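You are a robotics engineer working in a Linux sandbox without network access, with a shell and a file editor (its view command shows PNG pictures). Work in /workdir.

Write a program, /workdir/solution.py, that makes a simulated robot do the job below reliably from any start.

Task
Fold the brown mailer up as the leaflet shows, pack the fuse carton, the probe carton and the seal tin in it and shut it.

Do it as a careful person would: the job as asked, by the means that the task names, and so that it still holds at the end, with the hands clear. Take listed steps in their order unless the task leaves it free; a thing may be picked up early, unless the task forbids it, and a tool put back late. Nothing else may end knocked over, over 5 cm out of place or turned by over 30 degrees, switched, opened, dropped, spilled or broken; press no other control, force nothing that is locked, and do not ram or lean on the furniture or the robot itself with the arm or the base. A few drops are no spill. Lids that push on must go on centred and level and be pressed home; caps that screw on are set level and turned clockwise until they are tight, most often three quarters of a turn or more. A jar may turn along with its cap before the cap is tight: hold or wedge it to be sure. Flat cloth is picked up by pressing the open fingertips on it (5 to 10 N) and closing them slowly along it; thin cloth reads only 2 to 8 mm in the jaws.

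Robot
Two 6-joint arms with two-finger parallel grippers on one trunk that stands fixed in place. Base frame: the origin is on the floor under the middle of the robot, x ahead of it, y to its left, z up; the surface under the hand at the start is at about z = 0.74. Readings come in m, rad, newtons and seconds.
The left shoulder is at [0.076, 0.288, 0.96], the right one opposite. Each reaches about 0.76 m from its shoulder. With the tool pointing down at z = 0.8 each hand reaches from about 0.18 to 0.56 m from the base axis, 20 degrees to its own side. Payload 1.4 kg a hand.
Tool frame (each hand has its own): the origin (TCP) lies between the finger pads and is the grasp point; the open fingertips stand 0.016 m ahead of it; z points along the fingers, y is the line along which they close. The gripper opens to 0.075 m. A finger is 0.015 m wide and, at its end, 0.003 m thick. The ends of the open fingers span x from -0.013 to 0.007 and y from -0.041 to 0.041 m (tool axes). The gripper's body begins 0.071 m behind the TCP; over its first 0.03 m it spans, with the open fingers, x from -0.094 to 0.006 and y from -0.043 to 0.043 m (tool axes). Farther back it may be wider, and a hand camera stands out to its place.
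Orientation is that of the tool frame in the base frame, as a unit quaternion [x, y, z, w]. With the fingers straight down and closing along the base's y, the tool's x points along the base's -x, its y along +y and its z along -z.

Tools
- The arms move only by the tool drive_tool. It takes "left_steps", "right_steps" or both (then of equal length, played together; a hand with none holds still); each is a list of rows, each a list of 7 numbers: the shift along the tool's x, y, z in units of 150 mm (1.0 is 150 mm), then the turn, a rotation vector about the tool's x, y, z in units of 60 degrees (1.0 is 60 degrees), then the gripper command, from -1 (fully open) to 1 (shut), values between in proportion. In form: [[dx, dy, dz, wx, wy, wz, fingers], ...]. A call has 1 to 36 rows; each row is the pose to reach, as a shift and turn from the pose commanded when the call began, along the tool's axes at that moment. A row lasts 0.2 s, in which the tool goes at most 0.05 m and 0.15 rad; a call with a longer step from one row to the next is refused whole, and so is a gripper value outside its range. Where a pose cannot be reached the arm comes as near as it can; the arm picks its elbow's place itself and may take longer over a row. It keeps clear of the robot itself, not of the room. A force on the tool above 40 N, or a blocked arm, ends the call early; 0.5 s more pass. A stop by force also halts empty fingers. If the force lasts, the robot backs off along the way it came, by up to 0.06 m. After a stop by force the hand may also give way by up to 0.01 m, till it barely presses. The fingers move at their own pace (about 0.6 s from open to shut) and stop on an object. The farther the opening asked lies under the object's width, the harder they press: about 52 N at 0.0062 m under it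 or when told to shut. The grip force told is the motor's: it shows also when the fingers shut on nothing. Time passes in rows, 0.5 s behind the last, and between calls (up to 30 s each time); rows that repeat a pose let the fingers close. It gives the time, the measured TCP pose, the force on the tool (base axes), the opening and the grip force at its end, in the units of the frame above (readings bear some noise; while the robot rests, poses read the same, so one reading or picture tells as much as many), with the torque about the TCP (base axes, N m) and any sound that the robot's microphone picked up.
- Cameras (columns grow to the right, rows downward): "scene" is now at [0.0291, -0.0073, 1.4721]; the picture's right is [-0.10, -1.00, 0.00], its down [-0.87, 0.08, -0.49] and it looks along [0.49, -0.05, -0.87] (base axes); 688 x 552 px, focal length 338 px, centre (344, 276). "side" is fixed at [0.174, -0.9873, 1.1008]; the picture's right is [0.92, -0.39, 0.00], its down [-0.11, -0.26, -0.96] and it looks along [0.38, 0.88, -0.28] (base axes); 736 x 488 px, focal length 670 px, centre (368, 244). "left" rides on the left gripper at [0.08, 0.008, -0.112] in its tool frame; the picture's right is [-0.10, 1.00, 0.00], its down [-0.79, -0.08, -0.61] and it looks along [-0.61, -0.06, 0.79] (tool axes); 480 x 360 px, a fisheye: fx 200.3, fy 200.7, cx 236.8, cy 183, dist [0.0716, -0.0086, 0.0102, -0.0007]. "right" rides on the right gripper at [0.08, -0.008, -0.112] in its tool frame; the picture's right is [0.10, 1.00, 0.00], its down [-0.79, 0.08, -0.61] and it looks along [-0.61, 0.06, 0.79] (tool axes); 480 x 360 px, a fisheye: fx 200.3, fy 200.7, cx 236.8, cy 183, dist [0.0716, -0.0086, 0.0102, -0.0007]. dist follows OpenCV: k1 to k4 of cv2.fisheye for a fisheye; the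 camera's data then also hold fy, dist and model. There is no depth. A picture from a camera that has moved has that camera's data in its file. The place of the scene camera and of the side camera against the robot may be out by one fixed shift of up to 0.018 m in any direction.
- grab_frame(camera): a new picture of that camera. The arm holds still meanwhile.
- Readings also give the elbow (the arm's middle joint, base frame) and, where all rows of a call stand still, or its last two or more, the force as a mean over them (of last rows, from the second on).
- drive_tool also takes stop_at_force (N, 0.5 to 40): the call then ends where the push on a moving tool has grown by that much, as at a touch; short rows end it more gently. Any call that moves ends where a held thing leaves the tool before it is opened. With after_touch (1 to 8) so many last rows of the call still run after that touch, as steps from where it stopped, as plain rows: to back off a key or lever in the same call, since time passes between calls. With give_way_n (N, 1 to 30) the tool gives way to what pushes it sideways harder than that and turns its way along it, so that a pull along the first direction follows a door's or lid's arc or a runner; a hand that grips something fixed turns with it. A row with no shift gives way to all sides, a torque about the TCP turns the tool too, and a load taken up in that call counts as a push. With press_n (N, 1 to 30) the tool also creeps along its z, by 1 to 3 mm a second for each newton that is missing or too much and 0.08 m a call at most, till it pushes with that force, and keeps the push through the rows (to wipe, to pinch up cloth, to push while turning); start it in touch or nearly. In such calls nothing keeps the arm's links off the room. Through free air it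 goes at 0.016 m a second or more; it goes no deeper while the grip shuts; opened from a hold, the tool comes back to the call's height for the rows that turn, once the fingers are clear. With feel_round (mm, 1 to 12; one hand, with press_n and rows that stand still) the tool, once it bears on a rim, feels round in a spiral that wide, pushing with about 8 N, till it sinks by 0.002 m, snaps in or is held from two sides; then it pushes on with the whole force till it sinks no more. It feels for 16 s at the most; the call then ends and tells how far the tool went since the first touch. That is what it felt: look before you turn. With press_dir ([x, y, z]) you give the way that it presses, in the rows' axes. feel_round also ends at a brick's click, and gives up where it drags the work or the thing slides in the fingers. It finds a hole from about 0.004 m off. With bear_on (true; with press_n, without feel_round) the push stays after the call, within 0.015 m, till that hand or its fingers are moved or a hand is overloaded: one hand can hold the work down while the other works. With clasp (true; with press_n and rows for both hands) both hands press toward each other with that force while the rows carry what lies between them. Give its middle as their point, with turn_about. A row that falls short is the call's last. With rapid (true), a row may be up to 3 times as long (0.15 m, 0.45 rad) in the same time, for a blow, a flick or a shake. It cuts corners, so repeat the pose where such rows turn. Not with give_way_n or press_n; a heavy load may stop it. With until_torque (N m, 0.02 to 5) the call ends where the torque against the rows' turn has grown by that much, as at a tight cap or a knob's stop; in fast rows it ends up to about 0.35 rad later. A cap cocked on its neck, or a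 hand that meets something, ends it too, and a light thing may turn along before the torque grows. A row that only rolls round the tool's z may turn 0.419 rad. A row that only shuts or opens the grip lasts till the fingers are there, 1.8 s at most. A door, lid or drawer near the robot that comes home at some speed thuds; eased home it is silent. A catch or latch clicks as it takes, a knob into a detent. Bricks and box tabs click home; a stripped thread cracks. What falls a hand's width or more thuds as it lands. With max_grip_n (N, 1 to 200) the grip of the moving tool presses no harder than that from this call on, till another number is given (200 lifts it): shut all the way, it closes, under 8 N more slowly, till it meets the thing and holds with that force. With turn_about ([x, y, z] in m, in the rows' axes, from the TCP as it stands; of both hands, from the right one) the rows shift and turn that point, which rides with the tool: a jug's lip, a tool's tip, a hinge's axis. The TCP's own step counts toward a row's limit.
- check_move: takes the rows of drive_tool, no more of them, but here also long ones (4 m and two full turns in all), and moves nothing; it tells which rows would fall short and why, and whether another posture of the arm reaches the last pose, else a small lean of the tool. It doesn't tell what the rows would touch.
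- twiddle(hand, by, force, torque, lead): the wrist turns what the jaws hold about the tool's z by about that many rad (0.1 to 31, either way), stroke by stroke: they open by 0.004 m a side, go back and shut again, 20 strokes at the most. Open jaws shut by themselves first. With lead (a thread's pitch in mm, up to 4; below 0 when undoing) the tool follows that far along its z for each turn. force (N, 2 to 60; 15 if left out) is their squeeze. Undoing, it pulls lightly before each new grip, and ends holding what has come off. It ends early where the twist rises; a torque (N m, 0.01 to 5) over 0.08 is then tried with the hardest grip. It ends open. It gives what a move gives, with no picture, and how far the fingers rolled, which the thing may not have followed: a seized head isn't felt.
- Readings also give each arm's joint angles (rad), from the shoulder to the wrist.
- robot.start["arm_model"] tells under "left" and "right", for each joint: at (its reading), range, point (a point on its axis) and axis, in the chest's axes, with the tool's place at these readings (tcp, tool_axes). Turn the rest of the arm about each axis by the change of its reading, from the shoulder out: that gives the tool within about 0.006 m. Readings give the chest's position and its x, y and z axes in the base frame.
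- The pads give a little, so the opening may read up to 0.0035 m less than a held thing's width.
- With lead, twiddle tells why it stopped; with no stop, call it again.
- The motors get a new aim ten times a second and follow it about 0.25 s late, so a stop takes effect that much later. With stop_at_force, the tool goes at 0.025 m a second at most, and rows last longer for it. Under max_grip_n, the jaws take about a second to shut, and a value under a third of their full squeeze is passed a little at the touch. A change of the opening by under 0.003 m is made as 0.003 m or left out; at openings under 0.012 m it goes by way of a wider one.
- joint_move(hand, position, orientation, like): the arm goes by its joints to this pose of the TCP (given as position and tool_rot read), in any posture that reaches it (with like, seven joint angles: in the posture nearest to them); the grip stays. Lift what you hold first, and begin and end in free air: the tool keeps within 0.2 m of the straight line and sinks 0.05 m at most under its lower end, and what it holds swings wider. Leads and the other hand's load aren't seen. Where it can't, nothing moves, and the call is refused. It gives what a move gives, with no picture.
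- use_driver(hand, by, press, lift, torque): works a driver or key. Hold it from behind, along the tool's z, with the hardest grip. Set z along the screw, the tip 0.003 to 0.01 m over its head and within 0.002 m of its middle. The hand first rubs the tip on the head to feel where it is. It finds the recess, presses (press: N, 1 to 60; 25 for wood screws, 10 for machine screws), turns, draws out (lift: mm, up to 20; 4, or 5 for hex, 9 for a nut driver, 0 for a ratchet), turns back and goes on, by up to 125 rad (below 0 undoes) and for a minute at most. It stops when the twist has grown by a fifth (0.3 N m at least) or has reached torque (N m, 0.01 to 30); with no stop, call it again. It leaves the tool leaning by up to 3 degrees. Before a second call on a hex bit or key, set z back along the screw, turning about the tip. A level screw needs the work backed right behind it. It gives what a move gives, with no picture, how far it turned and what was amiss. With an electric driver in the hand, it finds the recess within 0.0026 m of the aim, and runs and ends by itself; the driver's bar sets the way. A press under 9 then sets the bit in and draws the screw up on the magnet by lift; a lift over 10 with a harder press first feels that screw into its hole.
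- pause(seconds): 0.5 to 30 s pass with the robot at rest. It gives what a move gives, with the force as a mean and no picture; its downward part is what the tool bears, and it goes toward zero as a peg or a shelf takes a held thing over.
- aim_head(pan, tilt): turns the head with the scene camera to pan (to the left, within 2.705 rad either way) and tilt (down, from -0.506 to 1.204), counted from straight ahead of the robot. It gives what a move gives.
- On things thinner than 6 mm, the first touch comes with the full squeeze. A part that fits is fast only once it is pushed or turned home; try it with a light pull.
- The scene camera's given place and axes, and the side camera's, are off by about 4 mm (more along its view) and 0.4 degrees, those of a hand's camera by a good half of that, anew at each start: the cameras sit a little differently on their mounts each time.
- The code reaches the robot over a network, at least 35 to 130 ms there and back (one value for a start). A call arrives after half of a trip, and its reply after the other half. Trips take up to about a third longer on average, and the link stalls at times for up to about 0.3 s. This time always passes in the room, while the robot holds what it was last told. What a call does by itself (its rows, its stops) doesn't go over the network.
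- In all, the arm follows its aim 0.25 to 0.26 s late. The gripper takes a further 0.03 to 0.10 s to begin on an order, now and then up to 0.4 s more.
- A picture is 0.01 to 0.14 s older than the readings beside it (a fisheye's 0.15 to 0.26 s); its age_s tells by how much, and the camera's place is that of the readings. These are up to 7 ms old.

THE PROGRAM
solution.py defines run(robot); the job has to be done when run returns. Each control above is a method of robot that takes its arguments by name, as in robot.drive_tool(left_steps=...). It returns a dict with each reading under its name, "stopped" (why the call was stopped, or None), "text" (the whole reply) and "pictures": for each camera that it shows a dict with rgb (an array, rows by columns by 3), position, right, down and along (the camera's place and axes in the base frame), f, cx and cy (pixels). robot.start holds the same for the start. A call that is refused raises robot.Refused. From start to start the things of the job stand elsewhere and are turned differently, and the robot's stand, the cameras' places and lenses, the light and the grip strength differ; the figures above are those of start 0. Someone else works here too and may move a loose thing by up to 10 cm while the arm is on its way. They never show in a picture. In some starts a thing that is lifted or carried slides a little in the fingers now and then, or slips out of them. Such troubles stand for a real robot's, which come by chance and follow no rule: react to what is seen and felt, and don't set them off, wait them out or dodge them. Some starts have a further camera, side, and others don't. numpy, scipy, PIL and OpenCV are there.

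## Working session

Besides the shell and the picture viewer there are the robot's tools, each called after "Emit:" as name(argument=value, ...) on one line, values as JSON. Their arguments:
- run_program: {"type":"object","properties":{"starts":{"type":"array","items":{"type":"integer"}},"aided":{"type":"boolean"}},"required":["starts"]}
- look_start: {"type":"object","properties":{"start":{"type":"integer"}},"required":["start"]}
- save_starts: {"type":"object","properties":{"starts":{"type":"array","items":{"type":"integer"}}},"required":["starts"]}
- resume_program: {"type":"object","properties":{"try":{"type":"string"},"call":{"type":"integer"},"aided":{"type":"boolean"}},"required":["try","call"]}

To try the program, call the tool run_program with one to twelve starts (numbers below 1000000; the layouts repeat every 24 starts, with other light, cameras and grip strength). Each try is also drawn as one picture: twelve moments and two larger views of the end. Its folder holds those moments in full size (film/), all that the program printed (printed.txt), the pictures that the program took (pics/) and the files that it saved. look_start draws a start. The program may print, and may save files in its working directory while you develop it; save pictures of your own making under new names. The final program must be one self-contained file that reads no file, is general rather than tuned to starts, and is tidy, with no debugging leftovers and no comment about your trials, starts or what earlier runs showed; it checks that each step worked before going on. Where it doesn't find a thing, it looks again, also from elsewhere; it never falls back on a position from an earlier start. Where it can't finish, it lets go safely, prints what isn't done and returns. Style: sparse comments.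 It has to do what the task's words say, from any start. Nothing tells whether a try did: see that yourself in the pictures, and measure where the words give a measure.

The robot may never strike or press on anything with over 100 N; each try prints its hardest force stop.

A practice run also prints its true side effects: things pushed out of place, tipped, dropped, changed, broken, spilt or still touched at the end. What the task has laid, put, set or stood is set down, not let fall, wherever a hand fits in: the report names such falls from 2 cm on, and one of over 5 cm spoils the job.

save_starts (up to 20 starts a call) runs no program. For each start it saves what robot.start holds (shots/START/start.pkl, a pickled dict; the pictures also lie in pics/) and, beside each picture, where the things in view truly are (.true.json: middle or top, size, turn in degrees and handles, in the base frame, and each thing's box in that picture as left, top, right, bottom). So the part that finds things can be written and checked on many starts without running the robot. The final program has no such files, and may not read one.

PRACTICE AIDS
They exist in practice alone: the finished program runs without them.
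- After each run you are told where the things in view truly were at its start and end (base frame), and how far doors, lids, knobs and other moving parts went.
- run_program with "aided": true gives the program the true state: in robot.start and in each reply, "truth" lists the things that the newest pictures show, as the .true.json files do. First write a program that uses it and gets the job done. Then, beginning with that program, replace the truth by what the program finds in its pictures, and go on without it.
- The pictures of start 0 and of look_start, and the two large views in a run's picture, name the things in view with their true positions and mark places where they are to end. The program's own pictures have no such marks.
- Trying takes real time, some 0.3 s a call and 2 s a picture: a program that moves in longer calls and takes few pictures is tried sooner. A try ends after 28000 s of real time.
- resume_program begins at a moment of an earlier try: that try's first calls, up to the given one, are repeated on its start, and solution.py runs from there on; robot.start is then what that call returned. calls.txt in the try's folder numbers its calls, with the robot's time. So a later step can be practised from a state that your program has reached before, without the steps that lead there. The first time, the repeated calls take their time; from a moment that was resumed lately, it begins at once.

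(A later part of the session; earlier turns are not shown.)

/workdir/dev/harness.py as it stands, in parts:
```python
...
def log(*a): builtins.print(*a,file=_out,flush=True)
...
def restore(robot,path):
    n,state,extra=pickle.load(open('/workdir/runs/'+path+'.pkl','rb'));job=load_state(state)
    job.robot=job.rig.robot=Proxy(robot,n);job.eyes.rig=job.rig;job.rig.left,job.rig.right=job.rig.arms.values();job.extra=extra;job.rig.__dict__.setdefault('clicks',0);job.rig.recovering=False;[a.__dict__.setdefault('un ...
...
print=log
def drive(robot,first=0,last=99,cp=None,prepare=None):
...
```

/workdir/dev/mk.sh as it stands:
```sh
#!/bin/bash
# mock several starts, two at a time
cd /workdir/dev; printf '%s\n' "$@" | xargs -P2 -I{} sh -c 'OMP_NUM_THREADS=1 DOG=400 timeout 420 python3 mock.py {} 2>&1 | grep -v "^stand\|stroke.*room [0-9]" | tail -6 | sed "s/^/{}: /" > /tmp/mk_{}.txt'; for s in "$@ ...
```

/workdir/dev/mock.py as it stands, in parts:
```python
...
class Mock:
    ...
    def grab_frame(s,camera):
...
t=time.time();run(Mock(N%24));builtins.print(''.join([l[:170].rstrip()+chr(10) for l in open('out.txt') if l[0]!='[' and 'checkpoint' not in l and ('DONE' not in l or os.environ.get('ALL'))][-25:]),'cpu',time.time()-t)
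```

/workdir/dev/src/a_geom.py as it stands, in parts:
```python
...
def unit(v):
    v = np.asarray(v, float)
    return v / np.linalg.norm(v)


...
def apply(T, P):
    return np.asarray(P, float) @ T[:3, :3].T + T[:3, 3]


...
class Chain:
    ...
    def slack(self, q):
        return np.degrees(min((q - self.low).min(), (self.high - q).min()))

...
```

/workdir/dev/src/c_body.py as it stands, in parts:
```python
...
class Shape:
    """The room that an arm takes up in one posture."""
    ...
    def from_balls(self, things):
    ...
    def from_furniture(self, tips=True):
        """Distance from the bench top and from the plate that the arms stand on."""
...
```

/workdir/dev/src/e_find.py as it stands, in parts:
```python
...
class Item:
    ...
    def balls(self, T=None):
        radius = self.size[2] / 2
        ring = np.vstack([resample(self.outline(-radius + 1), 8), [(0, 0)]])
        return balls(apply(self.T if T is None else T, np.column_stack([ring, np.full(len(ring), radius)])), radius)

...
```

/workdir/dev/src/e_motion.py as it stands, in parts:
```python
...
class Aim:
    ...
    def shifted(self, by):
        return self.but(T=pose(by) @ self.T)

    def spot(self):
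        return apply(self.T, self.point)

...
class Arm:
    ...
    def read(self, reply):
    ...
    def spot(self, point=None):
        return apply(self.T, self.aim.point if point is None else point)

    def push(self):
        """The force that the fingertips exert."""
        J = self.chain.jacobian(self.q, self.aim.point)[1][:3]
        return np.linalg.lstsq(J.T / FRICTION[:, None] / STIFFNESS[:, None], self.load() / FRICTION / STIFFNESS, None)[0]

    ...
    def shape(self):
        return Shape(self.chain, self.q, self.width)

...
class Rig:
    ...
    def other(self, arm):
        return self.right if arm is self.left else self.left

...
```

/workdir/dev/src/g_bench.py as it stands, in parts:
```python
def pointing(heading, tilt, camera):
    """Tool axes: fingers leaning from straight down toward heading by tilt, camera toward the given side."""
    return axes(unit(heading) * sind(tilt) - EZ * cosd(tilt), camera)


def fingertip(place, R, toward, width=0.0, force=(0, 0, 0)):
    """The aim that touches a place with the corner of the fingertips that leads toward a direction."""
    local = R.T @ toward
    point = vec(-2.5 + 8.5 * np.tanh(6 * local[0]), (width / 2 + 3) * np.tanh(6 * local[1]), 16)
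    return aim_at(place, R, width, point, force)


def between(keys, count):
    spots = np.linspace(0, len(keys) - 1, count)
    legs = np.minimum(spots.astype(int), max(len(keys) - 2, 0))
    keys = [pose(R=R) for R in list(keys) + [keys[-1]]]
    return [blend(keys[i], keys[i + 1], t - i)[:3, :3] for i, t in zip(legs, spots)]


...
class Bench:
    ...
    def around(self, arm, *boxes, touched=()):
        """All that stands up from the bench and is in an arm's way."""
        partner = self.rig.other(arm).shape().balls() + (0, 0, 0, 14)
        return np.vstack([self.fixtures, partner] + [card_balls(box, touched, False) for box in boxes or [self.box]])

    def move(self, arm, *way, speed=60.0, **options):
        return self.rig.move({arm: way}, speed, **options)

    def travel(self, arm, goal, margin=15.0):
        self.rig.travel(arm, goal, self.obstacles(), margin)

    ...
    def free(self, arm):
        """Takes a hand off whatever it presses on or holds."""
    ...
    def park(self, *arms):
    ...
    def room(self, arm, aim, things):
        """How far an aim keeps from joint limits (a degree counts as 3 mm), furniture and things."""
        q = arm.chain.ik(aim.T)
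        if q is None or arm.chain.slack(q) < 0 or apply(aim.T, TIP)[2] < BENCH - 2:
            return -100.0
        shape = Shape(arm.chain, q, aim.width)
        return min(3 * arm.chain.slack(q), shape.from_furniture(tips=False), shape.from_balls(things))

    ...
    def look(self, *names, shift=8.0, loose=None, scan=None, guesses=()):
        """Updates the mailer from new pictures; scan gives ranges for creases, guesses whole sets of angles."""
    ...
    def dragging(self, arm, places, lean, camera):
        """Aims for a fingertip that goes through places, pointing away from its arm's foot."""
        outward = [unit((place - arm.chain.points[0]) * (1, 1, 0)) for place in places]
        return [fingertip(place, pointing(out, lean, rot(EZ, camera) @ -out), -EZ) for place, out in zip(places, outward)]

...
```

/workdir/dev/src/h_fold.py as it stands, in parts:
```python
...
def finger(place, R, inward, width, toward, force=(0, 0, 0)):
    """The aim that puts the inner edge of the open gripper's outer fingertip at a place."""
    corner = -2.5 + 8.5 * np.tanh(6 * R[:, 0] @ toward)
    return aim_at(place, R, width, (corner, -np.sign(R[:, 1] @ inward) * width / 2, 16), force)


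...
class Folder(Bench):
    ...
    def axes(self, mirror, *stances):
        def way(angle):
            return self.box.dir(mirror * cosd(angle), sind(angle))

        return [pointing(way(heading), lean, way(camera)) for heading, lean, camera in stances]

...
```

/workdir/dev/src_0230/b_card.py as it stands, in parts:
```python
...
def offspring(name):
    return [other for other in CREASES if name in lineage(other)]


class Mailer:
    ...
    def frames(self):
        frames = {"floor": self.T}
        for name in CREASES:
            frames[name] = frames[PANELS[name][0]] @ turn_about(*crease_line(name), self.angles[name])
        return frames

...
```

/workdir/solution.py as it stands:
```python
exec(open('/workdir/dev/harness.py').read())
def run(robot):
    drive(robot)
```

```bash
cd /workdir; grep -B2 -A2 "blocked" runs/048_start0/out.txt | cut -c1-180 | head -30; cat > /tmp/sol_defl.py <<'E'
exec(open('/workdir/dev/harness.py').read())
import inspect
_cmd=Arm.commands
def cmd(arm,aims):
    out=_cmd(arm,aims);best=(0,)
    for aim,lead,T in out:
        d=np.degrees(arm.chain.ik(T)-arm.chain.ik(aim.T));best=max(best,(np.abs(d).max(),tuple(d.round(1)),tuple(np.round(gap(T,aim.T))),np.linalg.norm(aim.force).round(1)))
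    if best[0]>6.3: log('DEFL',arm.name,[f.function for f in inspect.stack()[2:5] if f.function!='move'][:2],np.array(best[1]),np.array(best[2]),best[3])
    return out
Arm.commands=cmd
def run(robot): drive(robot)
E
cd dev; SOL=/tmp/sol_defl.py DOG=400 python3 mock.py 23 >/dev/null; grep DEFL /tmp/mock23/out.txt | cut -c1-150
```

```text
[429] astride r at [ 89.5  20.7 119.6] off [-2.  42.7 47.6] push [ -3.2  -2.7 -11.1] felt [-2.8 -0.1 -9.9] w 17.7
[430] astride box [466, 10, 741] -76.0 0 inner+=56 back_ear-=93 front_ear-=86 back_ear+=86 top+=65 outer+=43 front_ear+=88
   ![431] stopped in row 10 (right hand): the arm was blocked (hand on something outside); the commanded pose is now the measured one
[433] palm on r at [ 92.7  23.4 115.5] off [0. 0. 0.] push [-0.5 -0.5 -1.5] felt [-0.6  0.4 -1.4] w 18.0
[434] palm on box [466, 10, 741] -76.0 0 inner+=56 back_ear-=83 front_ear-=82 back_ear+=84 top+=64 outer+=43 front_ear+=85
   ![435] stopped in row 21 (right hand): the arm was blocked (hand on something outside); the commanded pose is now the measured one
[437] shut r at [102.2  24.  108.2] off [0. 0. 0.] push [-1.6 -0.  -1.9] felt [-1.3  0.4 -1.3] w 0.0
[438] shut box [466, 10, 741] -76.0 0 inner+=55 back_ear-=82 front_ear-=81 back_ear+=82 top+=66 outer+=37 front_ear+=82
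   ![439] stopped in row 16 (right hand): the arm was blocked (hand on something outside); the commanded pose is now the measured one
[441] pressed r at [118.9 -10.6  65.1] off [0. 0. 0.] push [ 0.9 -0.1 -0. ] felt [ 0.6  0.4 -0.3] w 0.0
[442] pressed box [455, 17, 741] -82.0 0 inner+=92 top+=90 back_ear-=82 front_ear-=83 back_ear+=82 front_ear+=82 back=82
   ![443] stopped in row 12 (right hand): the arm was blocked (hand on something outside); the commanded pose is now the measured one
[445] palm on r at [122.1  -9.5  67.2] off [0. 0. 0.] push [-1.1 -0.8 -2. ] felt [-1.  -0.5 -1.2] w 17.7
[446] palm on box [456, 17, 741] -82.0 0 inner+=88 top+=93 front_ear-=82 back_ear-=82 back_ear+=82 front_ear+=83 front=81
   ![447] stopped in row 18 (right hand): the arm was blocked (hand on something outside); the commanded pose is now the measured one
[449] shut r at [115.4  -9.2  67. ] off [0. 0. 0.] push [ 0.  -1.4 -0.8] felt [ 0.  -0.8 -0.6] w 0.0
[450] shut box [458, 17, 741] -82.0 0 inner+=92 outer+=1 top+=89 front_ear-=80 back_ear+=82 back_ear-=80 front_ear+=82 front=80
   ![451] stopped in row 14 (right hand): the arm was blocked (hand on something outside); the commanded pose is now the measured one
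[453] pressed r at [114.7  -8.3  67. ] off [0. 0. 0.] push [-1.2 -2.  -1.8] felt [-1.  -1.7 -0.9] w 0.0
[454] pressed box [459, 17, 741] -82.0 0 inner+=93 outer+=1 top+=88 front_ear-=78 back_ear+=82 back_ear-=78 front_ear+=82 front=80
--
[490] shut r at [95.6 -8.5 73.1] off [ 0.1 13.5  1.1] push [  0.7  -6.1 -13.2] felt [ -1.2  -1.1 -17.7] w 8.5
[491] shut box [467, 19, 741] -79.0 0 outer+=86 inner+=112 back_ear+=117 front_ear-=62 top+=71 back_ear-=68 front_ear+=114 back=89
   ![492] stopped in row 7 (right hand): the arm was blocked; the commanded pose is now the measured one
[494] pressed r at [96.4 -9.6 72.2] off [0. 0. 0.] push [ 0.9 -0.1 -1.9] felt [-0.6  0.1 -2.9] w 7.8
[495] pressed box [468, 19, 741] -79.0 0 outer+=86 inner+=112 back_ear+=112 front_ear-=59 top+=71 back_ear-=65 front_ear+=114 back=84
--
[498] shut r at [ 97.1 -12.4  72.6] off [1.6 9.6 0.6] push [  0.4  -4.8 -19.9] felt [ -2.7  -1.2 -21.2] w 8.5
[499] shut box [467, 19, 741] -80.0 0 outer+=85 inner+=112 back_ear+=112 front_ear-=52 top+=71 back_ear-=58 front_ear+=115
   ![500] stopped in row 4 (right hand): the arm was blocked; the commanded pose is now the measured one
DEFL right ['slide', 'slide_toward'] [-0.   3.3  1.3  6.5  2.  -1.6] [61. 11.] 8.0
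DEFL left ['slide', 'slide_toward'] [ 0.3  3.8  1.6  6.7  1.4 -1.1] [75. 12.] 8.0
DEFL left ['slide', 'slide_toward'] [-0.6  2.9  2.8  8.9  2.8 -2.2] [80. 15.] 8.7
DEFL right ['slide', 'slide_toward'] [-1.   3.8  3.1  7.2  0.5  1. ] [86. 14.] 8.6
DEFL left ['slide', 'slide_toward'] [-0.6  2.9  2.8  8.9  2.8 -2.2] [80. 15.] 8.7
DEFL left ['slide', 'slide_toward'] [-0.6  2.5  2.5  7.9  2.5 -1.9] [72. 13.] 7.8
DEFL left ['slide', 'slide_toward'] [-0.1  2.5  2.9  6.3  2.3 -1.5] [66. 12.] 8.7
DEFL left ['slide', 'slide_toward'] [-0.1  2.5  2.9  6.3  2.3 -1.5] [66. 12.] 8.7
DEFL right ['hold', 'start_front'] [-0.   6.5  3.   7.   8.9 -3.2] [108.  18.] 16.0
DEFL right ['brace', 'pry'] [ 0.5  6.4  2.7  6.1  8.2 -2.8] [101.  16.] 16.1
DEFL left ['pry', 'start_front'] [ 3.2 -0.6 -1.8 -4.7 -8.8  2.8] [60. 11.] 10.2
DEFL right ['brace', 'pry'] [-0.   6.5  3.   7.   8.9 -3.2] [108.  18.] 16.0
DEFL right ['free', 'park'] [-0.   6.2  2.8  6.6  8.5 -3. ] [103.  17.] 15.2
DEFL left ['hold', 'start_tuck'] [ 0.3  6.3  2.3  2.6 10.4 -2.3] [99. 14.] 14.0
DEFL left ['brace', 'pry'] [ 0.8  6.1  2.   1.4 10.  -2.1] [93. 13.] 14.1
DEFL right ['pry', 'start_tuck'] [ 2.7 -0.2 -0.6 -1.6 -9.7  2.4] [46. 10.] 10.3
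DEFL left ['brace', 'pry'] [ 0.3  6.3  2.3  2.6 10.4 -2.3] [99. 14.] 14.0
DEFL left ['free', 'hold'] [ 0.3  6.   2.1  2.4  9.8 -2.2] [94. 13.] 13.2
DEFL left ['hold', 'lift_back'] [ 0.3  5.   1.7  4.9  8.7 -2.4] [74. 14.] 14.0
DEFL left ['free', 'hold'] [ 0.3  4.7  1.5  4.6  8.2 -2.2] [70. 13.] 13.2
DEFL left ['hold', 'crease_back'] [ 0.3  4.9  1.2  5.4 10.9 -3.2] [68. 14.] 16.0
DEFL left ['withdraw', 'crease_back'] [ 0.3  4.7  1.1  5.1 10.4 -3. ] [64. 13.] 15.1
DEFL left ['hold', 'crease_front'] [0.3 6.  2.7 7.9 4.3 1. ] [104.  18.] 14.0
DEFL left ['brace', 'fold_along'] [0.9 6.3 3.3 9.9 2.8 1.6] [118.  21.] 14.2
DEFL left ['free', 'hold'] [0.8 6.  3.  9.3 2.7 1.5] [111.  19.] 13.4
DEFL left ['hold', 'hold_floor'] [0.3 5.9 2.6 6.7 4.7 0.5] [93. 16.] 15.0
DEFL right ['pry', 'start'] [ 2.7 -0.2 -0.1 -2.3 -8.6  2.7] [46. 10.] 9.3
DEFL left ['brace', 'pry'] [0.3 5.9 2.6 6.7 4.7 0.5] [93. 16.] 15.0
DEFL left ['free', 'roll'] [0.3 5.6 2.4 6.3 4.4 0.5] [89. 15.] 14.2
DEFL right ['seat', '_mock_seat'] [-0.3  8.1  5.4  7.9 -2.1 -0.5] [132.  22.] 26.0
DEFL right ['seat', '_mock_seat'] [-0.3  7.5  4.9  7.1 -2.  -0.5] [121.  20.] 23.8
DEFL right ['seat', '_mock_seat'] [-0.3  8.1  5.4  7.9 -2.1 -0.5] [132.  22.] 26.0
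DEFL right ['seat', '_mock_seat'] [-0.3  7.5  4.9  7.1 -2.  -0.5] [121.  20.] 23.8
DEFL right ['seat', '_mock_seat'] [-0.   6.7  3.4  6.4 -1.3 -0. ] [101.  17.] 19.7
DEFL right ['seat', '_mock_seat'] [-0.3  8.1  5.4  7.9 -2.1 -0.5] [132.  22.] 26.0
DEFL right ['seat', '_mock_seat'] [-0.3  7.5  4.9  7.1 -2.  -0.5] [121.  20.] 23.8
DEFL right ['hold', 'hold_floor'] [-0.   6.   3.   7.4  3.8  0.7] [100.  17.] 15.0
DEFL right ['brace', 'pry'] [0.5 5.8 2.7 6.3 2.5 0.7] [92. 15.] 15.1
DEFL left ['pry', 'start'] [ 3.  -0.3 -0.6 -2.4 -8.4  3.1] [49. 10.] 9.3
DEFL right ['brace', 'pry'] [-0.   6.   3.   7.4  3.8  0.7] [100.  17.] 15.0
DEFL right ['free', 'roll'] [-0.   5.7  2.9  7.   3.6  0.6] [95. 16.] 14.2
DEFL left ['seat', '_mock_seat'] [-0.   8.   4.9  8.1 -2.1 -0.1] [128.  21.] 26.0
DEFL left ['seat', '_mock_seat'] [-0.   7.4  4.5  7.3 -1.9 -0.1] [117.  19.] 23.8
DEFL left ['seat', '_mock_seat'] [-0.   8.   4.9  8.1 -2.1 -0.1] [128.  21.] 26.0
DEFL left ['seat', '_mock_seat'] [-0.   7.4  4.5  7.3 -1.9 -0.1] [117.  19.] 23.8
DEFL left ['seat', '_mock_seat'] [ 0.3  6.6  3.   6.6 -1.3  0.4] [97. 16.] 19.7
DEFL left ['seat', '_mock_seat'] [-0.   8.   4.9  8.1 -2.1 -0.1] [128.  21.] 26.0
DEFL left ['seat', '_mock_seat'] [-0.   7.4  4.5  7.3 -1.9 -0.1] [117.  19.] 23.8
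```

```bash
cd /workdir; cat > solution.py <<'E'
exec(open('/workdir/dev/harness.py').read())
def run(robot):
    job=drive(robot,0,1);L,R=job.rig.left,job.rig.right
    import traceback
    def spot_near(p,avoid=None):
        S=[s for n,s in PRESS_SPOTS if n in('floor','lid','back','front') and job.box.at(*s)[0]>job.limits[0][0]+50 and (avoid is None or (np.linalg.norm(s-avoid)>130))]
        return min(S,key=lambda s:np.linalg.norm(job.box.at(*s)[:2]-p))
    def true_T():
        job.robot.grab_frame(camera='scene');T={t['name']:t for t in job.robot.truth or []}
        return job.box.T
    def drag(lean,cam,width,force,way,ff,pinned):
        s=spot_near((370,170));p=job.box.at(*s)
        out=unit((p-L.chain.points[0])*(1,1,0));d=rot(EZ,way)@out
        Rm=pointing(out,lean,rot(EZ,cam)@-out)
        a=fingertip(p,Rm,-EZ,width);b=a.shifted(45*d)
        if min(job.room(L,x,job.around(L)) for x in(a,b))<3: log('skip',lean,cam);return
        job.travel(L,a.shifted(25*EZ));L.engaged=True
        job.move(L,a,a.but(force=-force*EZ),speed=40,still=2);p0=L.spot();f0=L.felt[:3].copy()
        job.move(L,a.but(force=force*(ff*d-EZ)),b.but(force=force*(ff*d-EZ)),speed=40,still=1);p1=L.spot();f1=L.felt[:3].copy();push=L.push()
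        job.free(L)
        msg=f'drag lean {lean} cam {cam} w {width} F {force} way {way} ff {ff} finger {np.linalg.norm((p1-p0)[:2]):.0f} felt {-f1@d:.1f}/{f1[2]:.1f}={-f1@d/max(f1[2],1):.2f} push {push@d:.1f}/{-push[2]:.1f}={push@d/max(-push[2],1):.2f}'
        if not pinned:
            T0=job.box.T;job.park(L);job.look(shift=25);msg+=f' card {np.linalg.norm(apply(job.box.T@inv(T0),p)-p):.0f}'
        log(msg)
    try:
        way=90
        for lean,cam,w,F in((20,0,0,8),(20,80,0,8),(35,0,0,8),(35,80,0,8),(50,0,0,8),(8,0,0,8),(35,0,30,8),(35,0,0,4),(35,0,0,15),(35,-80,0,8)):
            drag(lean,cam,w,F,way,.45,False);way=-way
        s=spot_near((370,170));q=spot_near((380,-100),s);p=job.box.at(*q)
        a=job.dragging(R,[p],45,0)[0];job.travel(R,a.shifted(25*EZ));R.engaged=True;job.move(R,a,a.but(force=-13*EZ),speed=40)
        for lean,cam,w,way in((8,0,0,90),(20,0,0,90),(35,0,0,90),(35,0,0,180),(35,0,0,0),(50,0,0,90),(20,80,0,90),(35,80,0,90),(35,80,0,180),(35,0,30,90),(20,180,0,90)):
            drag(lean,cam,w,8,way,.8,True)
        job.free(R);job.park();job.look(shift=25)
        for lean,cam in((38,0),(50,80),(12,0)):
            p=job.box.at(*spot_near((400,60)));a=job.dragging(L,[p],lean,cam)[0]
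            if job.room(L,a,job.around(L))<3: log('skip');continue
            job.travel(L,a.shifted(25*EZ));L.engaged=True;job.move(L,a,speed=40)
            for F in range(8,32,2):
                ok=job.move(L,a.but(force=-F*EZ),speed=40)
                if not ok: break
                last=(F,np.degrees(L.chain.ik(L.commanded)-L.read_q),np.round(gap(L.commanded,L.chain.fk(L.read_q))),L.felt[:3],L.spot()-a.spot())
            log('ramp',lean,cam,ok,*last);job.free(L)
        job.park()
    except Exception as e: log('EXC',traceback.format_exc())
E
dev/mk.sh 20 16; grep -c drag /tmp/mock20/out.txt; grep "skip\|ramp" /tmp/mock{20,16}/out.txt
```

```text
20: drag lean 35 cam 0 w 30 F 8 way 90 ff 0.8 finger 45 felt 0.0/0.0=0.00 push -0.0/-1.1=-0.03
20: skip 20 180
20: ramp 38 0 True 30 [ 0.  -0.1  0.1 -0.  -0.   0. ] [0. 0.] [0 0 0] [-0.  0. -0.]
20: ramp 50 80 True 30 [ 0.  -0.1  0.1 -0.  -0.   0. ] [0. 0.] [0 0 0] [-0. -0. -0.]
20: ramp 12 0 True 30 [-0.  -0.1  0.1 -0.  -0.   0. ] [0. 0.] [0 0 0] [-0.  0. -0.]
20:  cpu 12.224411249160767
16: drag lean 35 cam 0 w 30 F 8 way 90 ff 0.8 finger 45 felt 0.0/0.0=0.00 push -0.0/-1.6=-0.03
16: skip 20 180
16: ramp 38 0 True 30 [ 0.  -0.   0.   0.  -0.   0.1] [0. 0.] [0 0 0] [-0.  0. -0.]
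16: ramp 50 80 True 30 [ 0.1 -0.   0.  -0.  -0.   0.1] [0. 0.] [0 0 0] [-0.  0. -0.]
16: ramp 12 0 True 30 [ 0. -0.  0. -0. -0.  0.] [0. 0.] [0 0 0] [ 0. -0. -0.]
16:  cpu 13.87937879562378
20
/tmp/mock20/out.txt:skip 20 180
/tmp/mock20/out.txt:ramp 38 0 True 30 [ 0.  -0.1  0.1 -0.  -0.   0. ] [0. 0.] [0 0 0] [-0.  0. -0.]
/tmp/mock20/out.txt:ramp 50 80 True 30 [ 0.  -0.1  0.1 -0.  -0.   0. ] [0. 0.] [0 0 0] [-0. -0. -0.]
/tmp/mock20/out.txt:ramp 12 0 True 30 [-0.  -0.1  0.1 -0.  -0.   0. ] [0. 0.] [0 0 0] [-0.  0. -0.]
/tmp/mock16/out.txt:skip 20 180
/tmp/mock16/out.txt:ramp 38 0 True 30 [ 0.  -0.   0.   0.  -0.   0.1] [0. 0.] [0 0 0] [-0.  0. -0.]
/tmp/mock16/out.txt:ramp 50 80 True 30 [ 0.1 -0.   0.  -0.  -0.   0.1] [0. 0.] [0 0 0] [-0.  0. -0.]
/tmp/mock16/out.txt:ramp 12 0 True 30 [ 0. -0.  0. -0. -0.  0.] [0. 0.] [0 0 0] [ 0. -0. -0.]
```

Emit:
run_program(starts=[20,16,11], aided=true)

```text
start 20: the program ran to its end; ended at 495 s after 237 calls; force stops 0; side effects: none; picture: runs/050_start20/film.png
truly, at the start (base frame, m): brown mailer middle [0.504, 0.062, 0.741], turned 139.0 degrees; fuse carton middle [0.356, 0.361, 0.748], turned -115.0 degrees; brown mailer inside top [0.501, 0.059, 0.743], turned 139.0 degrees; probe carton middle [0.655, 0.267, 0.75], turned -76.0 degrees; seal tin middle [0.575, -0.431, 0.748], turned 88.0 degrees; brown mailer right lid wing middle [0.294, -0.008, 0.741], turned to 0.0 degrees (shut 90.0, open 0.0); brown mailer tuck flap middle [0.32, -0.149, 0.741], turned to -0.0 degrees (shut 90.0, open 0.0); brown mailer lid middle [0.38, -0.081, 0.741], turned to -0.0 degrees (shut 90.0, open 0.0); brown mailer right back ear middle [0.35, 0.071, 0.741], turned to 0.0 degrees (shut 90.0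, open 0.0); brown mailer back wall middle [0.441, -0.01, 0.741], turned to -0.0 degrees (shut 90.0, open 0.0); brown mailer left lid wing middle [0.464, -0.155, 0.741], turned to 0.0 degrees (shut 90.0, open 0.0); brown mailer right outer wall middle [0.404, 0.149, 0.741], turned to 0.0 degrees (shut 90.0, open 0.0); brown mailer right wall top middle [0.376, 0.173, 0.741], turned to 0.0 degrees (shut 90.0, open 0.0); brown mailer right inner wall middle [0.348, 0.197, 0.741], turned to 0.0 degrees (shut 90.0, open 0.0); brown mailer left back ear middle [0.535, -0.09, 0.741], turned to 0.0 degrees (shut 90.0, open 0.0); brown mailer left outer wall middle [0.604, -0.025, 0.741], turned to 0.0 degrees (shut 90.0, open 0.0)
truly, at the end (base frame, m): brown mailer middle [0.508, 0.045, 0.741], turned 149.0 degrees; fuse carton middle [0.362, 0.386, 0.748], turned -163.0 degrees; brown mailer inside top [0.506, 0.042, 0.743], turned 149.0 degrees; probe carton middle [0.655, 0.267, 0.75], turned -76.0 degrees; seal tin middle [0.575, -0.431, 0.748], turned 88.0 degrees; brown mailer tuck flap middle [0.364, -0.194, 0.742], turned to 0.0 degrees (shut 90.0, open 0.0)
truly, parts that move: brown mailer right lid wing turns from 90 (shut) to 0 (open) degrees: 0 at the start, 0 to 0.1 on the way, 0.1 at the end; brown mailer tuck flap turns from 90 (shut) to 0 (open) degrees: -0 at the start, -0 to -0 on the way, 0 at the end; brown mailer lid turns from 90 (shut) to 0 (open) degrees: -0 at the start, -0 to -0 on the way, -0 at the end; brown mailer right back ear turns from 90 (shut) to 0 (open) degrees: 0 at the start, 0 to 0.1 on the way, 0 at the end; brown mailer back wall turns from 90 (shut) to 0 (open) degrees: -0 at the start, -0 to -0 on the way, 0 at the end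; brown mailer left lid wing turns from 90 (shut) to 0 (open) degrees: 0 at the start, 0 to 0 on the way, 0 at the end; brown mailer right outer wall turns from 90 (shut) to 0 (open) degrees: 0 at the start, 0 to 0 on the way, 0 at the end; brown mailer right wall top turns from 90 (shut) to 0 (open) degrees: 0 at the start, 0 to 0 on the way, -0 at the end

start 16: the program ran to its end; ended at 476 s after 240 calls; force stops 0; side effects: none; picture: runs/050_start16/film.png
truly, at the start (base frame, m): brown mailer middle [0.573, 0.111, 0.741], turned 76.0 degrees; fuse carton middle [0.421, 0.519, 0.748], turned 156.0 degrees; brown mailer inside top [0.569, 0.112, 0.743], turned 76.0 degrees; probe carton middle [0.295, 0.364, 0.75], turned -131.0 degrees; seal tin middle [0.283, -0.132, 0.748], turned -11.0 degrees; brown mailer left lid wing middle [0.362, 0.046, 0.741], turned to 0.0 degrees (shut 90.0, open 0.0); brown mailer tuck flap middle [0.301, 0.177, 0.741], turned to -0.0 degrees (shut 90.0, open 0.0); brown mailer right lid wing middle [0.415, 0.265, 0.741], turned to 0.0 degrees (shut 90.0, open 0.0); brown mailer left back ear middle [0.453, 0.014, 0.741], turned to 0.0 degrees (shut 90.0, open 0.0); brown mailer lid middle [0.389, 0.155, 0.741], turned to -0.0 degrees (shut 90.0, open 0.0); brown mailer back wall middle [0.48, 0.133, 0.741], turned to -0.0 degrees (shut 90.0, open 0.0); brown mailer right back ear middle [0.51, 0.252, 0.741], turned to 0.0 degrees (shut 90.0, open 0.0); brown mailer left wall top middle [0.533, -0.054, 0.741], turned to 0.0 degrees (shut 90.0, open 0.0); brown mailer left inner wall middle [0.524, -0.09, 0.741], turned to 0.0 degrees (shut 90.0, open 0.0); brown mailer left outer wall middle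 [0.542, -0.018, 0.741], turned to 0.0 degrees (shut 90.0, open 0.0); brown mailer right outer wall middle [0.604, 0.239, 0.741], turned to 0.0 degrees (shut 90.0, open 0.0)
truly, at the end (base frame, m): brown mailer middle [0.652, 0.122, 0.742], turned 54.0 degrees; fuse carton middle [0.421, 0.519, 0.748], turned 156.0 degrees; brown mailer inside top [0.649, 0.125, 0.743], turned 54.0 degrees; probe carton middle [0.321, 0.394, 0.75], turned -161.0 degrees; seal tin middle [0.347, -0.406, 0.748], turned -93.0 degrees; brown mailer tuck flap middle [0.426, 0.287, 0.742], turned to 0.1 degrees (shut 90.0, open 0.0)
truly, parts that move: brown mailer left lid wing turns from 90 (shut) to 0 (open) degrees: 0 at the start, 0 to 0.1 on the way, 0.1 at the end; brown mailer tuck flap turns from 90 (shut) to 0 (open) degrees: -0 at the start, -0 to 0.1 on the way, 0.1 at the end; brown mailer right lid wing turns from 90 (shut) to 0 (open) degrees: 0 at the start, 0 to 0.1 on the way, 0.1 at the end; brown mailer left back ear turns from 90 (shut) to 0 (open) degrees: 0 at the start, 0 to 0.1 on the way, 0.1 at the end; brown mailer lid turns from 90 (shut) to 0 (open) degrees: -0 at the start, -0 to -0 on the way, 0 at the end; brown mailer back wall turns from 90 (shut) to 0 (open) degrees: -0 at the start, -0 to -0 on the way, -0 at the end; brown mailer right back ear turns from 90 (shut) to 0 (open) degrees: 0 at the start, 0 to 0 on the way, 0 at the end; brown mailer left wall top turns from 90 (shut) to 0 (open) degrees: 0 at the start, 0 to 0 on the way, 0 at the end

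start 11: the program ran to its end; ended at 532 s after 270 calls; force stops 1, the hardest at 47 N; side effects: none; picture: runs/050_start11/film.png
truly, at the start (base frame, m): brown mailer middle [0.398, -0.08, 0.741], turned -75.0 degrees; fuse carton middle [0.554, 0.248, 0.748], turned 60.0 degrees; brown mailer inside top [0.402, -0.079, 0.743], turned -75.0 degrees; probe carton middle [0.395, 0.305, 0.75], turned -78.0 degrees; seal tin middle [0.338, -0.312, 0.748], turned -7.0 degrees; brown mailer front wall middle [0.306, -0.105, 0.741], turned to 0.0 degrees (shut 90.0, open 0.0); brown mailer right front ear middle [0.34, -0.223, 0.741], turned to -0.0 degrees (shut 90.0, open 0.0); brown mailer left inner wall middle [0.343, 0.12, 0.741], turned to 0.0 degrees (shut 90.0, open 0.0); brown mailer left wall top middle [0.353, 0.084, 0.741], turned to 0.0 degrees (shut 90.0, open 0.0); brown mailer right outer wall middle [0.433, -0.207, 0.741], turned to 0.0 degrees (shut 90.0, open 0.0); brown mailer left front ear middle [0.275, 0.013, 0.741], turned to -0.0 degrees (shut 90.0, open 0.0); brown mailer left outer wall middle [0.363, 0.048, 0.741], turned to 0.0 degrees (shut 90.0, open 0.0); brown mailer right wall top middle [0.443, -0.243, 0.741], turned to 0.0 degrees (shut 90.0, open 0.0); brown mailer back wall middle [0.49, -0.054, 0.741], turned to -0.0 degrees (shut 90.0, open 0.0); brown mailer right inner wall middle [0.453, -0.279, 0.741], turned to 0.0 degrees (shut 90.0, open 0.0); brown mailer left back ear middle [0.456, 0.064, 0.741], turned to 0.0 degrees (shut 90.0, open 0.0)
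truly, at the end (base frame, m): brown mailer middle [0.563, 0.036, 0.742], turned -100.0 degrees; fuse carton middle [0.325, 0.488, 0.748], turned 35.0 degrees; brown mailer inside top [0.567, 0.036, 0.743], turned -100.0 degrees; probe carton middle [0.323, 0.39, 0.75], turned -162.0 degrees; seal tin middle [0.336, -0.402, 0.748], turned -29.0 degrees
truly, parts that move: brown mailer front wall turns from 90 (shut) to 0 (open) degrees: 0 at the start, 0 to 0 on the way, -0 at the end; brown mailer right front ear turns from 90 (shut) to 0 (open) degrees: -0 at the start, -0 to 0.1 on the way, 0.1 at the end; brown mailer left inner wall turns from 90 (shut) to 0 (open) degrees: 0 at the start, 0 to 0 on the way, 0 at the end; brown mailer left wall top turns from 90 (shut) to 0 (open) degrees: 0 at the start, 0 to 0 on the way, -0 at the end; brown mailer right outer wall turns from 90 (shut) to 0 (open) degrees: 0 at the start, 0 to 0 on the way, 0 at the end; brown mailer left front ear turns from 90 (shut) to 0 (open) degrees: -0 at the start, -0 to -0 on the way, 0 at the end; brown mailer left outer wall turns from 90 (shut) to 0 (open) degrees: 0 at the start, 0 to 0 on the way, 0 at the end; brown mailer right wall top turns from 90 (shut) to 0 (open) degrees: 0 at the start, 0 to 0 on the way, 0 at the end
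```

```bash
cd /workdir; for s in 20 16 11; do echo "### $s"; sed -n '/DONE 1 /,$p' runs/050_start$s/out.txt | grep -v "^\[.*fit" | cut -c1-170 | sed 's/; the commanded.*//'; done
```

```text
### 20
== DONE 1 making room real 93
drag lean 20 cam 0 w 0 F 8 way 90 ff 0.45 finger 45 felt 2.9/8.1=0.35 push 3.9/7.7=0.50 card 34
drag lean 20 cam 80 w 0 F 8 way -90 ff 0.45 finger 44 felt 3.4/9.7=0.36 push 3.5/7.3=0.48 card 36
drag lean 35 cam 0 w 0 F 8 way 90 ff 0.45 finger 45 felt 2.5/7.3=0.35 push 3.7/7.8=0.47 card 34
drag lean 35 cam 80 w 0 F 8 way -90 ff 0.45 finger 45 felt 3.7/6.6=0.56 push 3.7/9.6=0.39 card 38
drag lean 50 cam 0 w 0 F 8 way 90 ff 0.45 finger 68 felt 0.4/7.9=0.05 push -0.4/4.7=-0.08 card 0
drag lean 8 cam 0 w 0 F 8 way -90 ff 0.45 finger 43 felt 3.5/6.5=0.54 push 4.1/8.0=0.51 card 37
drag lean 35 cam 0 w 30 F 8 way 90 ff 0.45 finger 46 felt 2.7/6.7=0.41 push 3.7/7.4=0.50 card 27
drag lean 35 cam 0 w 0 F 4 way -90 ff 0.45 finger 43 felt 0.9/4.5=0.20 push 2.3/4.1=0.55 card 26
drag lean 35 cam 0 w 0 F 15 way 90 ff 0.45 finger 44 felt 5.9/14.7=0.40 push 7.1/14.5=0.49 card 33
drag lean 35 cam -80 w 0 F 8 way -90 ff 0.45 finger 40 felt 3.5/7.8=0.45 push 4.3/8.8=0.49 card 36
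drag lean 8 cam 0 w 0 F 8 way 90 ff 0.8 finger 55 felt 4.4/7.9=0.55 push 5.4/7.3=0.74
drag lean 20 cam 0 w 0 F 8 way 90 ff 0.8 finger 48 felt 5.4/8.2=0.66 push 5.9/7.9=0.75
drag lean 35 cam 0 w 0 F 8 way 90 ff 0.8 finger 49 felt 4.5/8.2=0.55 push 6.0/8.5=0.71
   ![149] stopped in row 10 (left hand): the arm was blocked (hand on something outside)
drag lean 35 cam 0 w 0 F 8 way 180 ff 0.8 finger 41 felt 1.4/0.2=1.42 push 0.5/0.6=0.48
drag lean 35 cam 0 w 0 F 8 way 0 ff 0.8 finger 57 felt 3.0/1.2=2.52 push 2.0/3.2=0.60
drag lean 50 cam 0 w 0 F 8 way 90 ff 0.8 finger 87 felt -0.6/7.1=-0.08 push -0.2/6.5=-0.03
drag lean 20 cam 80 w 0 F 8 way 90 ff 0.8 finger 50 felt 5.3/8.5=0.63 push 5.6/10.1=0.56
drag lean 35 cam 80 w 0 F 8 way 90 ff 0.8 finger 52 felt 3.7/7.1=0.52 push 5.0/11.7=0.43
   ![177] stopped in row 10 (left hand): the arm was blocked (hand on something outside)
drag lean 35 cam 80 w 0 F 8 way 180 ff 0.8 finger 45 felt 0.4/0.6=0.41 push 0.8/0.1=0.84
drag lean 35 cam 0 w 30 F 8 way 90 ff 0.8 finger 51 felt 4.4/6.6=0.67 push 5.8/8.9=0.65
skip 20 180
   ![205] stopped in row 2 (left hand): the arm was blocked (hand on something outside)
ramp 38 0 False 24 [ 0.1  7.5  4.8 14.3 -0.2  0.1] [150.  27.] [-2.9  0.5 25.5] [-1.9  2.1 -6. ]
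   ![216] stopped in row 2 (left hand): the arm was blocked
ramp 50 80 False 14 [ 0.   3.8  1.9 13.8  2.9 -2.6] [102.  20.] [-0.3 -1.1 13.2] [-1.1  0.8 -3.3]
ramp 12 0 True 30 [ 0.1  9.6  4.8  1.1 -0.3 -0.1] [112.  16.] [ 0.2 -0.8 30.1] [-3.4  2.1 -6.7]
### 16
== DONE 1 making room real 118
drag lean 20 cam 0 w 0 F 8 way 90 ff 0.45 finger 38 felt 4.2/10.1=0.41 push 5.3/9.2=0.57 card 34
drag lean 20 cam 80 w 0 F 8 way -90 ff 0.45 finger 46 felt 2.6/10.7=0.24 push 3.7/9.7=0.38 card 40
drag lean 35 cam 0 w 0 F 8 way 90 ff 0.45 finger 41 felt 3.6/8.7=0.41 push 4.3/7.9=0.54 card 35
drag lean 35 cam 80 w 0 F 8 way -90 ff 0.45 finger 45 felt 4.5/7.4=0.61 push 3.6/9.4=0.38 card 43
drag lean 50 cam 0 w 0 F 8 way 90 ff 0.45 finger 64 felt -0.1/7.6=-0.01 push -0.2/6.1=-0.03 card 0
drag lean 8 cam 0 w 0 F 8 way -90 ff 0.45 finger 39 felt 4.0/8.2=0.49 push 4.9/9.7=0.50 card 33
drag lean 35 cam 0 w 30 F 8 way 90 ff 0.45 finger 47 felt 3.0/7.8=0.38 push 3.6/8.5=0.42 card 40
drag lean 35 cam 0 w 0 F 4 way -90 ff 0.45 finger 42 felt 2.1/2.8=0.74 push 2.6/3.9=0.67 card 35
drag lean 35 cam 0 w 0 F 15 way 90 ff 0.45 finger 37 felt 6.3/17.3=0.36 push 8.5/15.7=0.54 card 36
drag lean 35 cam -80 w 0 F 8 way -90 ff 0.45 finger 40 felt 4.0/8.8=0.46 push 4.2/10.9=0.38 card 37
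skip 8 0
drag lean 20 cam 0 w 0 F 8 way 90 ff 0.8 finger 47 felt 4.9/6.9=0.71 push 6.5/8.9=0.73
drag lean 35 cam 0 w 0 F 8 way 90 ff 0.8 finger 47 felt 5.9/8.8=0.68 push 6.4/9.5=0.68
   ![162] left hand out of reach, approached as far as the arm can: row 9 (row 9: the arm would meet the robot's body; short by 0.005 m and 0.0 rad)
   ![162] stopped in row 10 (left hand): the arm was blocked (hand on something outside)
   ![164] stopped in row 7 (right hand): the arm was blocked (hand on something outside)
drag lean 35 cam 0 w 0 F 8 way 180 ff 0.8 finger 34 felt -0.1/0.0=-0.08 push 0.0/0.0=0.01
skip 35 0
drag lean 50 cam 0 w 0 F 8 way 90 ff 0.8 finger 81 felt 0.4/8.0=0.04 push -0.1/7.0=-0.01
drag lean 20 cam 80 w 0 F 8 way 90 ff 0.8 finger 55 felt 4.1/8.7=0.47 push 4.7/11.7=0.40
drag lean 35 cam 80 w 0 F 8 way 90 ff 0.8 finger 61 felt 1.9/7.3=0.26 push 3.7/12.1=0.30
drag lean 35 cam 80 w 0 F 8 way 180 ff 0.8 finger 47 felt 3.7/10.4=0.36 push 6.9/8.0=0.86
drag lean 35 cam 0 w 30 F 8 way 90 ff 0.8 finger 56 felt 2.4/7.2=0.34 push 5.0/8.4=0.59
skip 20 180
   ![209] stopped in row 2 (left hand): the arm was blocked (hand on something outside)
ramp 38 0 False 20 [ 0.   8.   4.  12.  -0.   0.1] [142.  24.] [-4.4  2.4 25.9] [-2.   0.5 -1.1]
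   ![218] stopped in row 2 (left hand): the arm was blocked
ramp 50 80 False 10 [-0.1  3.7  1.5 10.1  2.5 -1.9] [87. 16.] [-3.9  2.8 12.4] [ 0.6 -2.1  1.6]
   ![235] stopped in row 2 (left hand): the arm was blocked (hand on something outside)
ramp 12 0 False 26 [-0.   9.8  5.3 -0.2 -0.1 -0. ] [118.  15.] [ 0.7 -1.1 28.7] [-3.2 -0.7 -1.4]
### 11
== DONE 1 making room real 140
drag lean 20 cam 0 w 0 F 8 way 90 ff 0.45 finger 40 felt 3.7/7.9=0.47 push 4.6/9.4=0.49 card 33
drag lean 20 cam 80 w 0 F 8 way -90 ff 0.45 finger 43 felt 4.0/8.8=0.45 push 3.7/8.2=0.45 card 38
drag lean 35 cam 0 w 0 F 8 way 90 ff 0.45 finger 43 felt 2.9/8.1=0.36 push 4.2/8.5=0.50 card 35
drag lean 35 cam 80 w 0 F 8 way -90 ff 0.45 finger 44 felt 3.0/6.4=0.47 push 3.2/7.9=0.41 card 40
drag lean 50 cam 0 w 0 F 8 way 90 ff 0.45 finger 74 felt -0.3/8.1=-0.03 push -0.5/5.8=-0.09 card 0
drag lean 8 cam 0 w 0 F 8 way -90 ff 0.45 finger 37 felt 4.5/9.8=0.46 push 4.8/9.8=0.49 card 31
drag lean 35 cam 0 w 30 F 8 way 90 ff 0.45 finger 47 felt 3.9/7.3=0.53 push 3.8/8.2=0.46 card 33
drag lean 35 cam 0 w 0 F 4 way -90 ff 0.45 finger 43 felt 3.0/6.8=0.44 push 2.4/5.4=0.44 card 29
drag lean 35 cam 0 w 0 F 15 way 90 ff 0.45 finger 42 felt 6.8/16.7=0.41 push 7.8/16.1=0.49 card 36
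drag lean 35 cam -80 w 0 F 8 way -90 ff 0.45 finger 41 felt 4.4/9.9=0.45 push 4.0/12.1=0.33 card 36
   ![167] right hand out of reach, approached as far as the arm can: row 1 (row 1: the arm would meet the robot's body; short by 0.01 m and 0.017 rad)
drag lean 8 cam 0 w 0 F 8 way 90 ff 0.8 finger 62 felt 5.4/10.1=0.54 push 4.4/9.1=0.49
drag lean 20 cam 0 w 0 F 8 way 90 ff 0.8 finger 63 felt 3.8/7.8=0.48 push 4.3/8.7=0.49
drag lean 35 cam 0 w 0 F 8 way 90 ff 0.8 finger 66 felt 3.5/8.5=0.41 push 3.8/7.9=0.49
   ![187] stopped in row 10 (left hand): the arm was blocked (hand on something outside)
drag lean 35 cam 0 w 0 F 8 way 180 ff 0.8 finger 42 felt 0.7/0.1=0.67 push 0.9/0.1=0.87
drag lean 35 cam 0 w 0 F 8 way 0 ff 0.8 finger 60 felt 3.3/3.6=0.92 push 1.7/4.4=0.39
drag lean 50 cam 0 w 0 F 8 way 90 ff 0.8 finger 97 felt 0.4/8.3=0.05 push -0.6/6.0=-0.10
skip 20 80
drag lean 35 cam 80 w 0 F 8 way 90 ff 0.8 finger 60 felt 3.9/8.2=0.47 push 4.2/11.8=0.36
   ![209] stopped in row 10 (left hand): the arm was blocked (hand on something outside)
drag lean 35 cam 80 w 0 F 8 way 180 ff 0.8 finger 41 felt 1.1/-0.2=1.15 push 1.0/0.2=0.98
drag lean 35 cam 0 w 30 F 8 way 90 ff 0.8 finger 57 felt 4.4/8.9=0.49 push 5.0/7.7=0.64
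skip 20 180
   ![220] right hand out of reach, approached as far as the arm can: row 1 (row 1: the arm would meet the robot's body; short by 0.004 m and 0.0 rad)
   ![238] stopped in row 2 (left hand): the arm was blocked (hand on something outside)
ramp 38 0 False 24 [-0.2  9.3  4.8 14.4 -0.3  0.2] [164.  28.] [-1.4  2.  30.4] [-2.6 -0.2 -1. ]
   ![247] stopped in row 2 (left hand): the arm was blocked
ramp 50 80 False 10 [ 0.1  3.4  1.6 10.3  2.2 -1.8] [85. 15.] [ 0.2 -0.3 10.5] [ 2.  -0.4  0.9]
   ![264] stopped in row 2 (left hand): the arm was blocked (hand on something outside)
ramp 12 0 False 26 [-0.1 10.   4.7  0.3 -0.1 -0.2] [116.  15.] [ 0.2 -0.5 28.8] [-3.7 -1.6  0. ]
```

```bash
cd /workdir; cat > /tmp/t1.py <<'E'
import os; os.chdir('/tmp')
exec(open('/workdir/dev/harness.py').read()); print=builtins.print
class R: 
    start={}; Refused=Exception
def limiter(job,arm,aim,box,touched=()):
    q=arm.chain.ik(aim.T);S=Shape(arm.chain,q,aim.width)
    d={'slack':3*arm.chain.slack(q),'furn':S.from_furniture(tips=False),'partner':S.from_balls(job.rig.other(arm).shape().balls()+(0,0,0,14)),'fix':S.from_balls(job.fixtures)}
    for n,F in box.frames().items():
        b=balls(apply(F,SKINS[n]),-14. if n in touched else HALF);b=b[b[:,2]>BENCH+6]
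        if len(b): d[n]=S.from_balls(b)
    return ' '.join(f'{k}={v:.0f}' for k,v in sorted(d.items(),key=lambda kv:kv[1])[:3])
for cp in ['049_start11/cp_6','049_start8/cp_6','049_start0/cp_6']:
    job=restore(R(),cp); arm=job.rig.left
    for x,y,st in((21,25,(10,47,180)),(21,21,(10,47,180)),(21,21,(10,45,180)),(15,21,(8,44,180))):
        aim=fingertip(job.box.at(x,y,3),job.axes(1,st)[0],-EZ)
        arm.read_q=arm.chain.ik(aim.T);arm.commanded=aim.T;arm.lead*=0;arm.read_q=arm.read_q-(arm.q-arm.read_q);arm.commanded=arm.chain.fk(arm.read_q);arm.width=0
        print(cp,x,y,st,limiter(job,arm,aim,job.box.but({'front':138})))
        r=job.rig.right;keys=job.axes(1,(100,45,0),(134,50,-7),(164,57,-14));angles=np.linspace(10,138,12);inward=job.box.dir(0,1)
        out=[]
        for a,Rm in zip(angles,between(keys,12)):
            box=job.box.but({'front':a});F=box.frames()['front'];p=apply(F,(59,-116,0 if a>10 else -10));p[2]=max(p[2],744)
            aim=finger(p,Rm,inward,36,F[:3,2]-EZ);out.append(limiter(job,r,aim,box,offspring('front')).split()[0])
        print('     ',' '.join(out))
E
python3 /tmp/t1.py
```

```text
049_start11/cp_6 21 25 (10, 47, 180) tuck=-7 lid=-1 front=5
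      furn=-3 furn=9 front=12 front=14 front=16 front=16 partner=7 partner=5 partner=2 partner=3 partner=6 partner=8
049_start11/cp_6 21 21 (10, 47, 180) tuck=-3 front=2 lid=3
      furn=-3 furn=9 front=12 front=14 front=16 front=16 partner=3 partner=4 partner=1 partner=3 partner=5 partner=7
049_start11/cp_6 21 21 (10, 45, 180) tuck=-5 lid=2 front=3
      furn=-3 furn=9 front=12 front=14 front=16 front=16 partner=4 partner=0 partner=-3 partner=-1 partner=3 partner=4
049_start11/cp_6 15 21 (8, 44, 180) tuck=-12 lid=-5 front=5
      furn=-3 furn=9 front=12 front=14 front=16 front=16 partner=10 partner=5 partner=2 partner=4 partner=7 partner=10
049_start8/cp_6 21 25 (10, 47, 180) tuck=-13 lid=-7 front=5
      furn=-1 furn=11 front=12 front=14 front=16 front=16 partner=7 partner=5 partner=2 partner=3 partner=6 partner=8
049_start8/cp_6 21 21 (10, 47, 180) tuck=-9 lid=-3 front=2
      furn=-1 furn=11 front=12 front=14 front=16 front=16 partner=3 partner=4 partner=1 partner=3 partner=5 partner=7
049_start8/cp_6 21 21 (10, 45, 180) tuck=-11 lid=-4 front=3
      furn=-1 furn=11 front=12 front=14 front=16 front=16 partner=5 partner=0 partner=-3 partner=-1 partner=3 partner=4
049_start8/cp_6 15 21 (8, 44, 180) tuck=-19 lid=-11 front=5
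      furn=-1 furn=11 front=12 front=14 front=16 front=16 partner=10 partner=5 partner=2 partner=4 partner=7 partner=10
049_start0/cp_6 21 25 (10, 47, 180) tuck=4 front=5 front_ear-=8
      furn=-0 furn=11 front=12 front=14 front=16 front=16 partner=7 partner=5 partner=2 partner=3 partner=6 partner=8
049_start0/cp_6 21 21 (10, 47, 180) front=2 front_ear-=4 tuck=8
      furn=-0 furn=11 front=12 front=14 front=16 front=16 partner=3 partner=4 partner=1 partner=3 partner=5 partner=7
049_start0/cp_6 21 21 (10, 45, 180) front=3 front_ear-=4 tuck=6
      furn=-0 furn=11 front=12 front=14 front=16 front=16 partner=4 partner=0 partner=-3 partner=-1 partner=3 partner=4
049_start0/cp_6 15 21 (8, 44, 180) tuck=-1 lid=4 front=5
      furn=-0 furn=11 front=12 front=14 front=16 front=16 partner=9 partner=5 partner=3 partner=4 partner=7 partner=10
```

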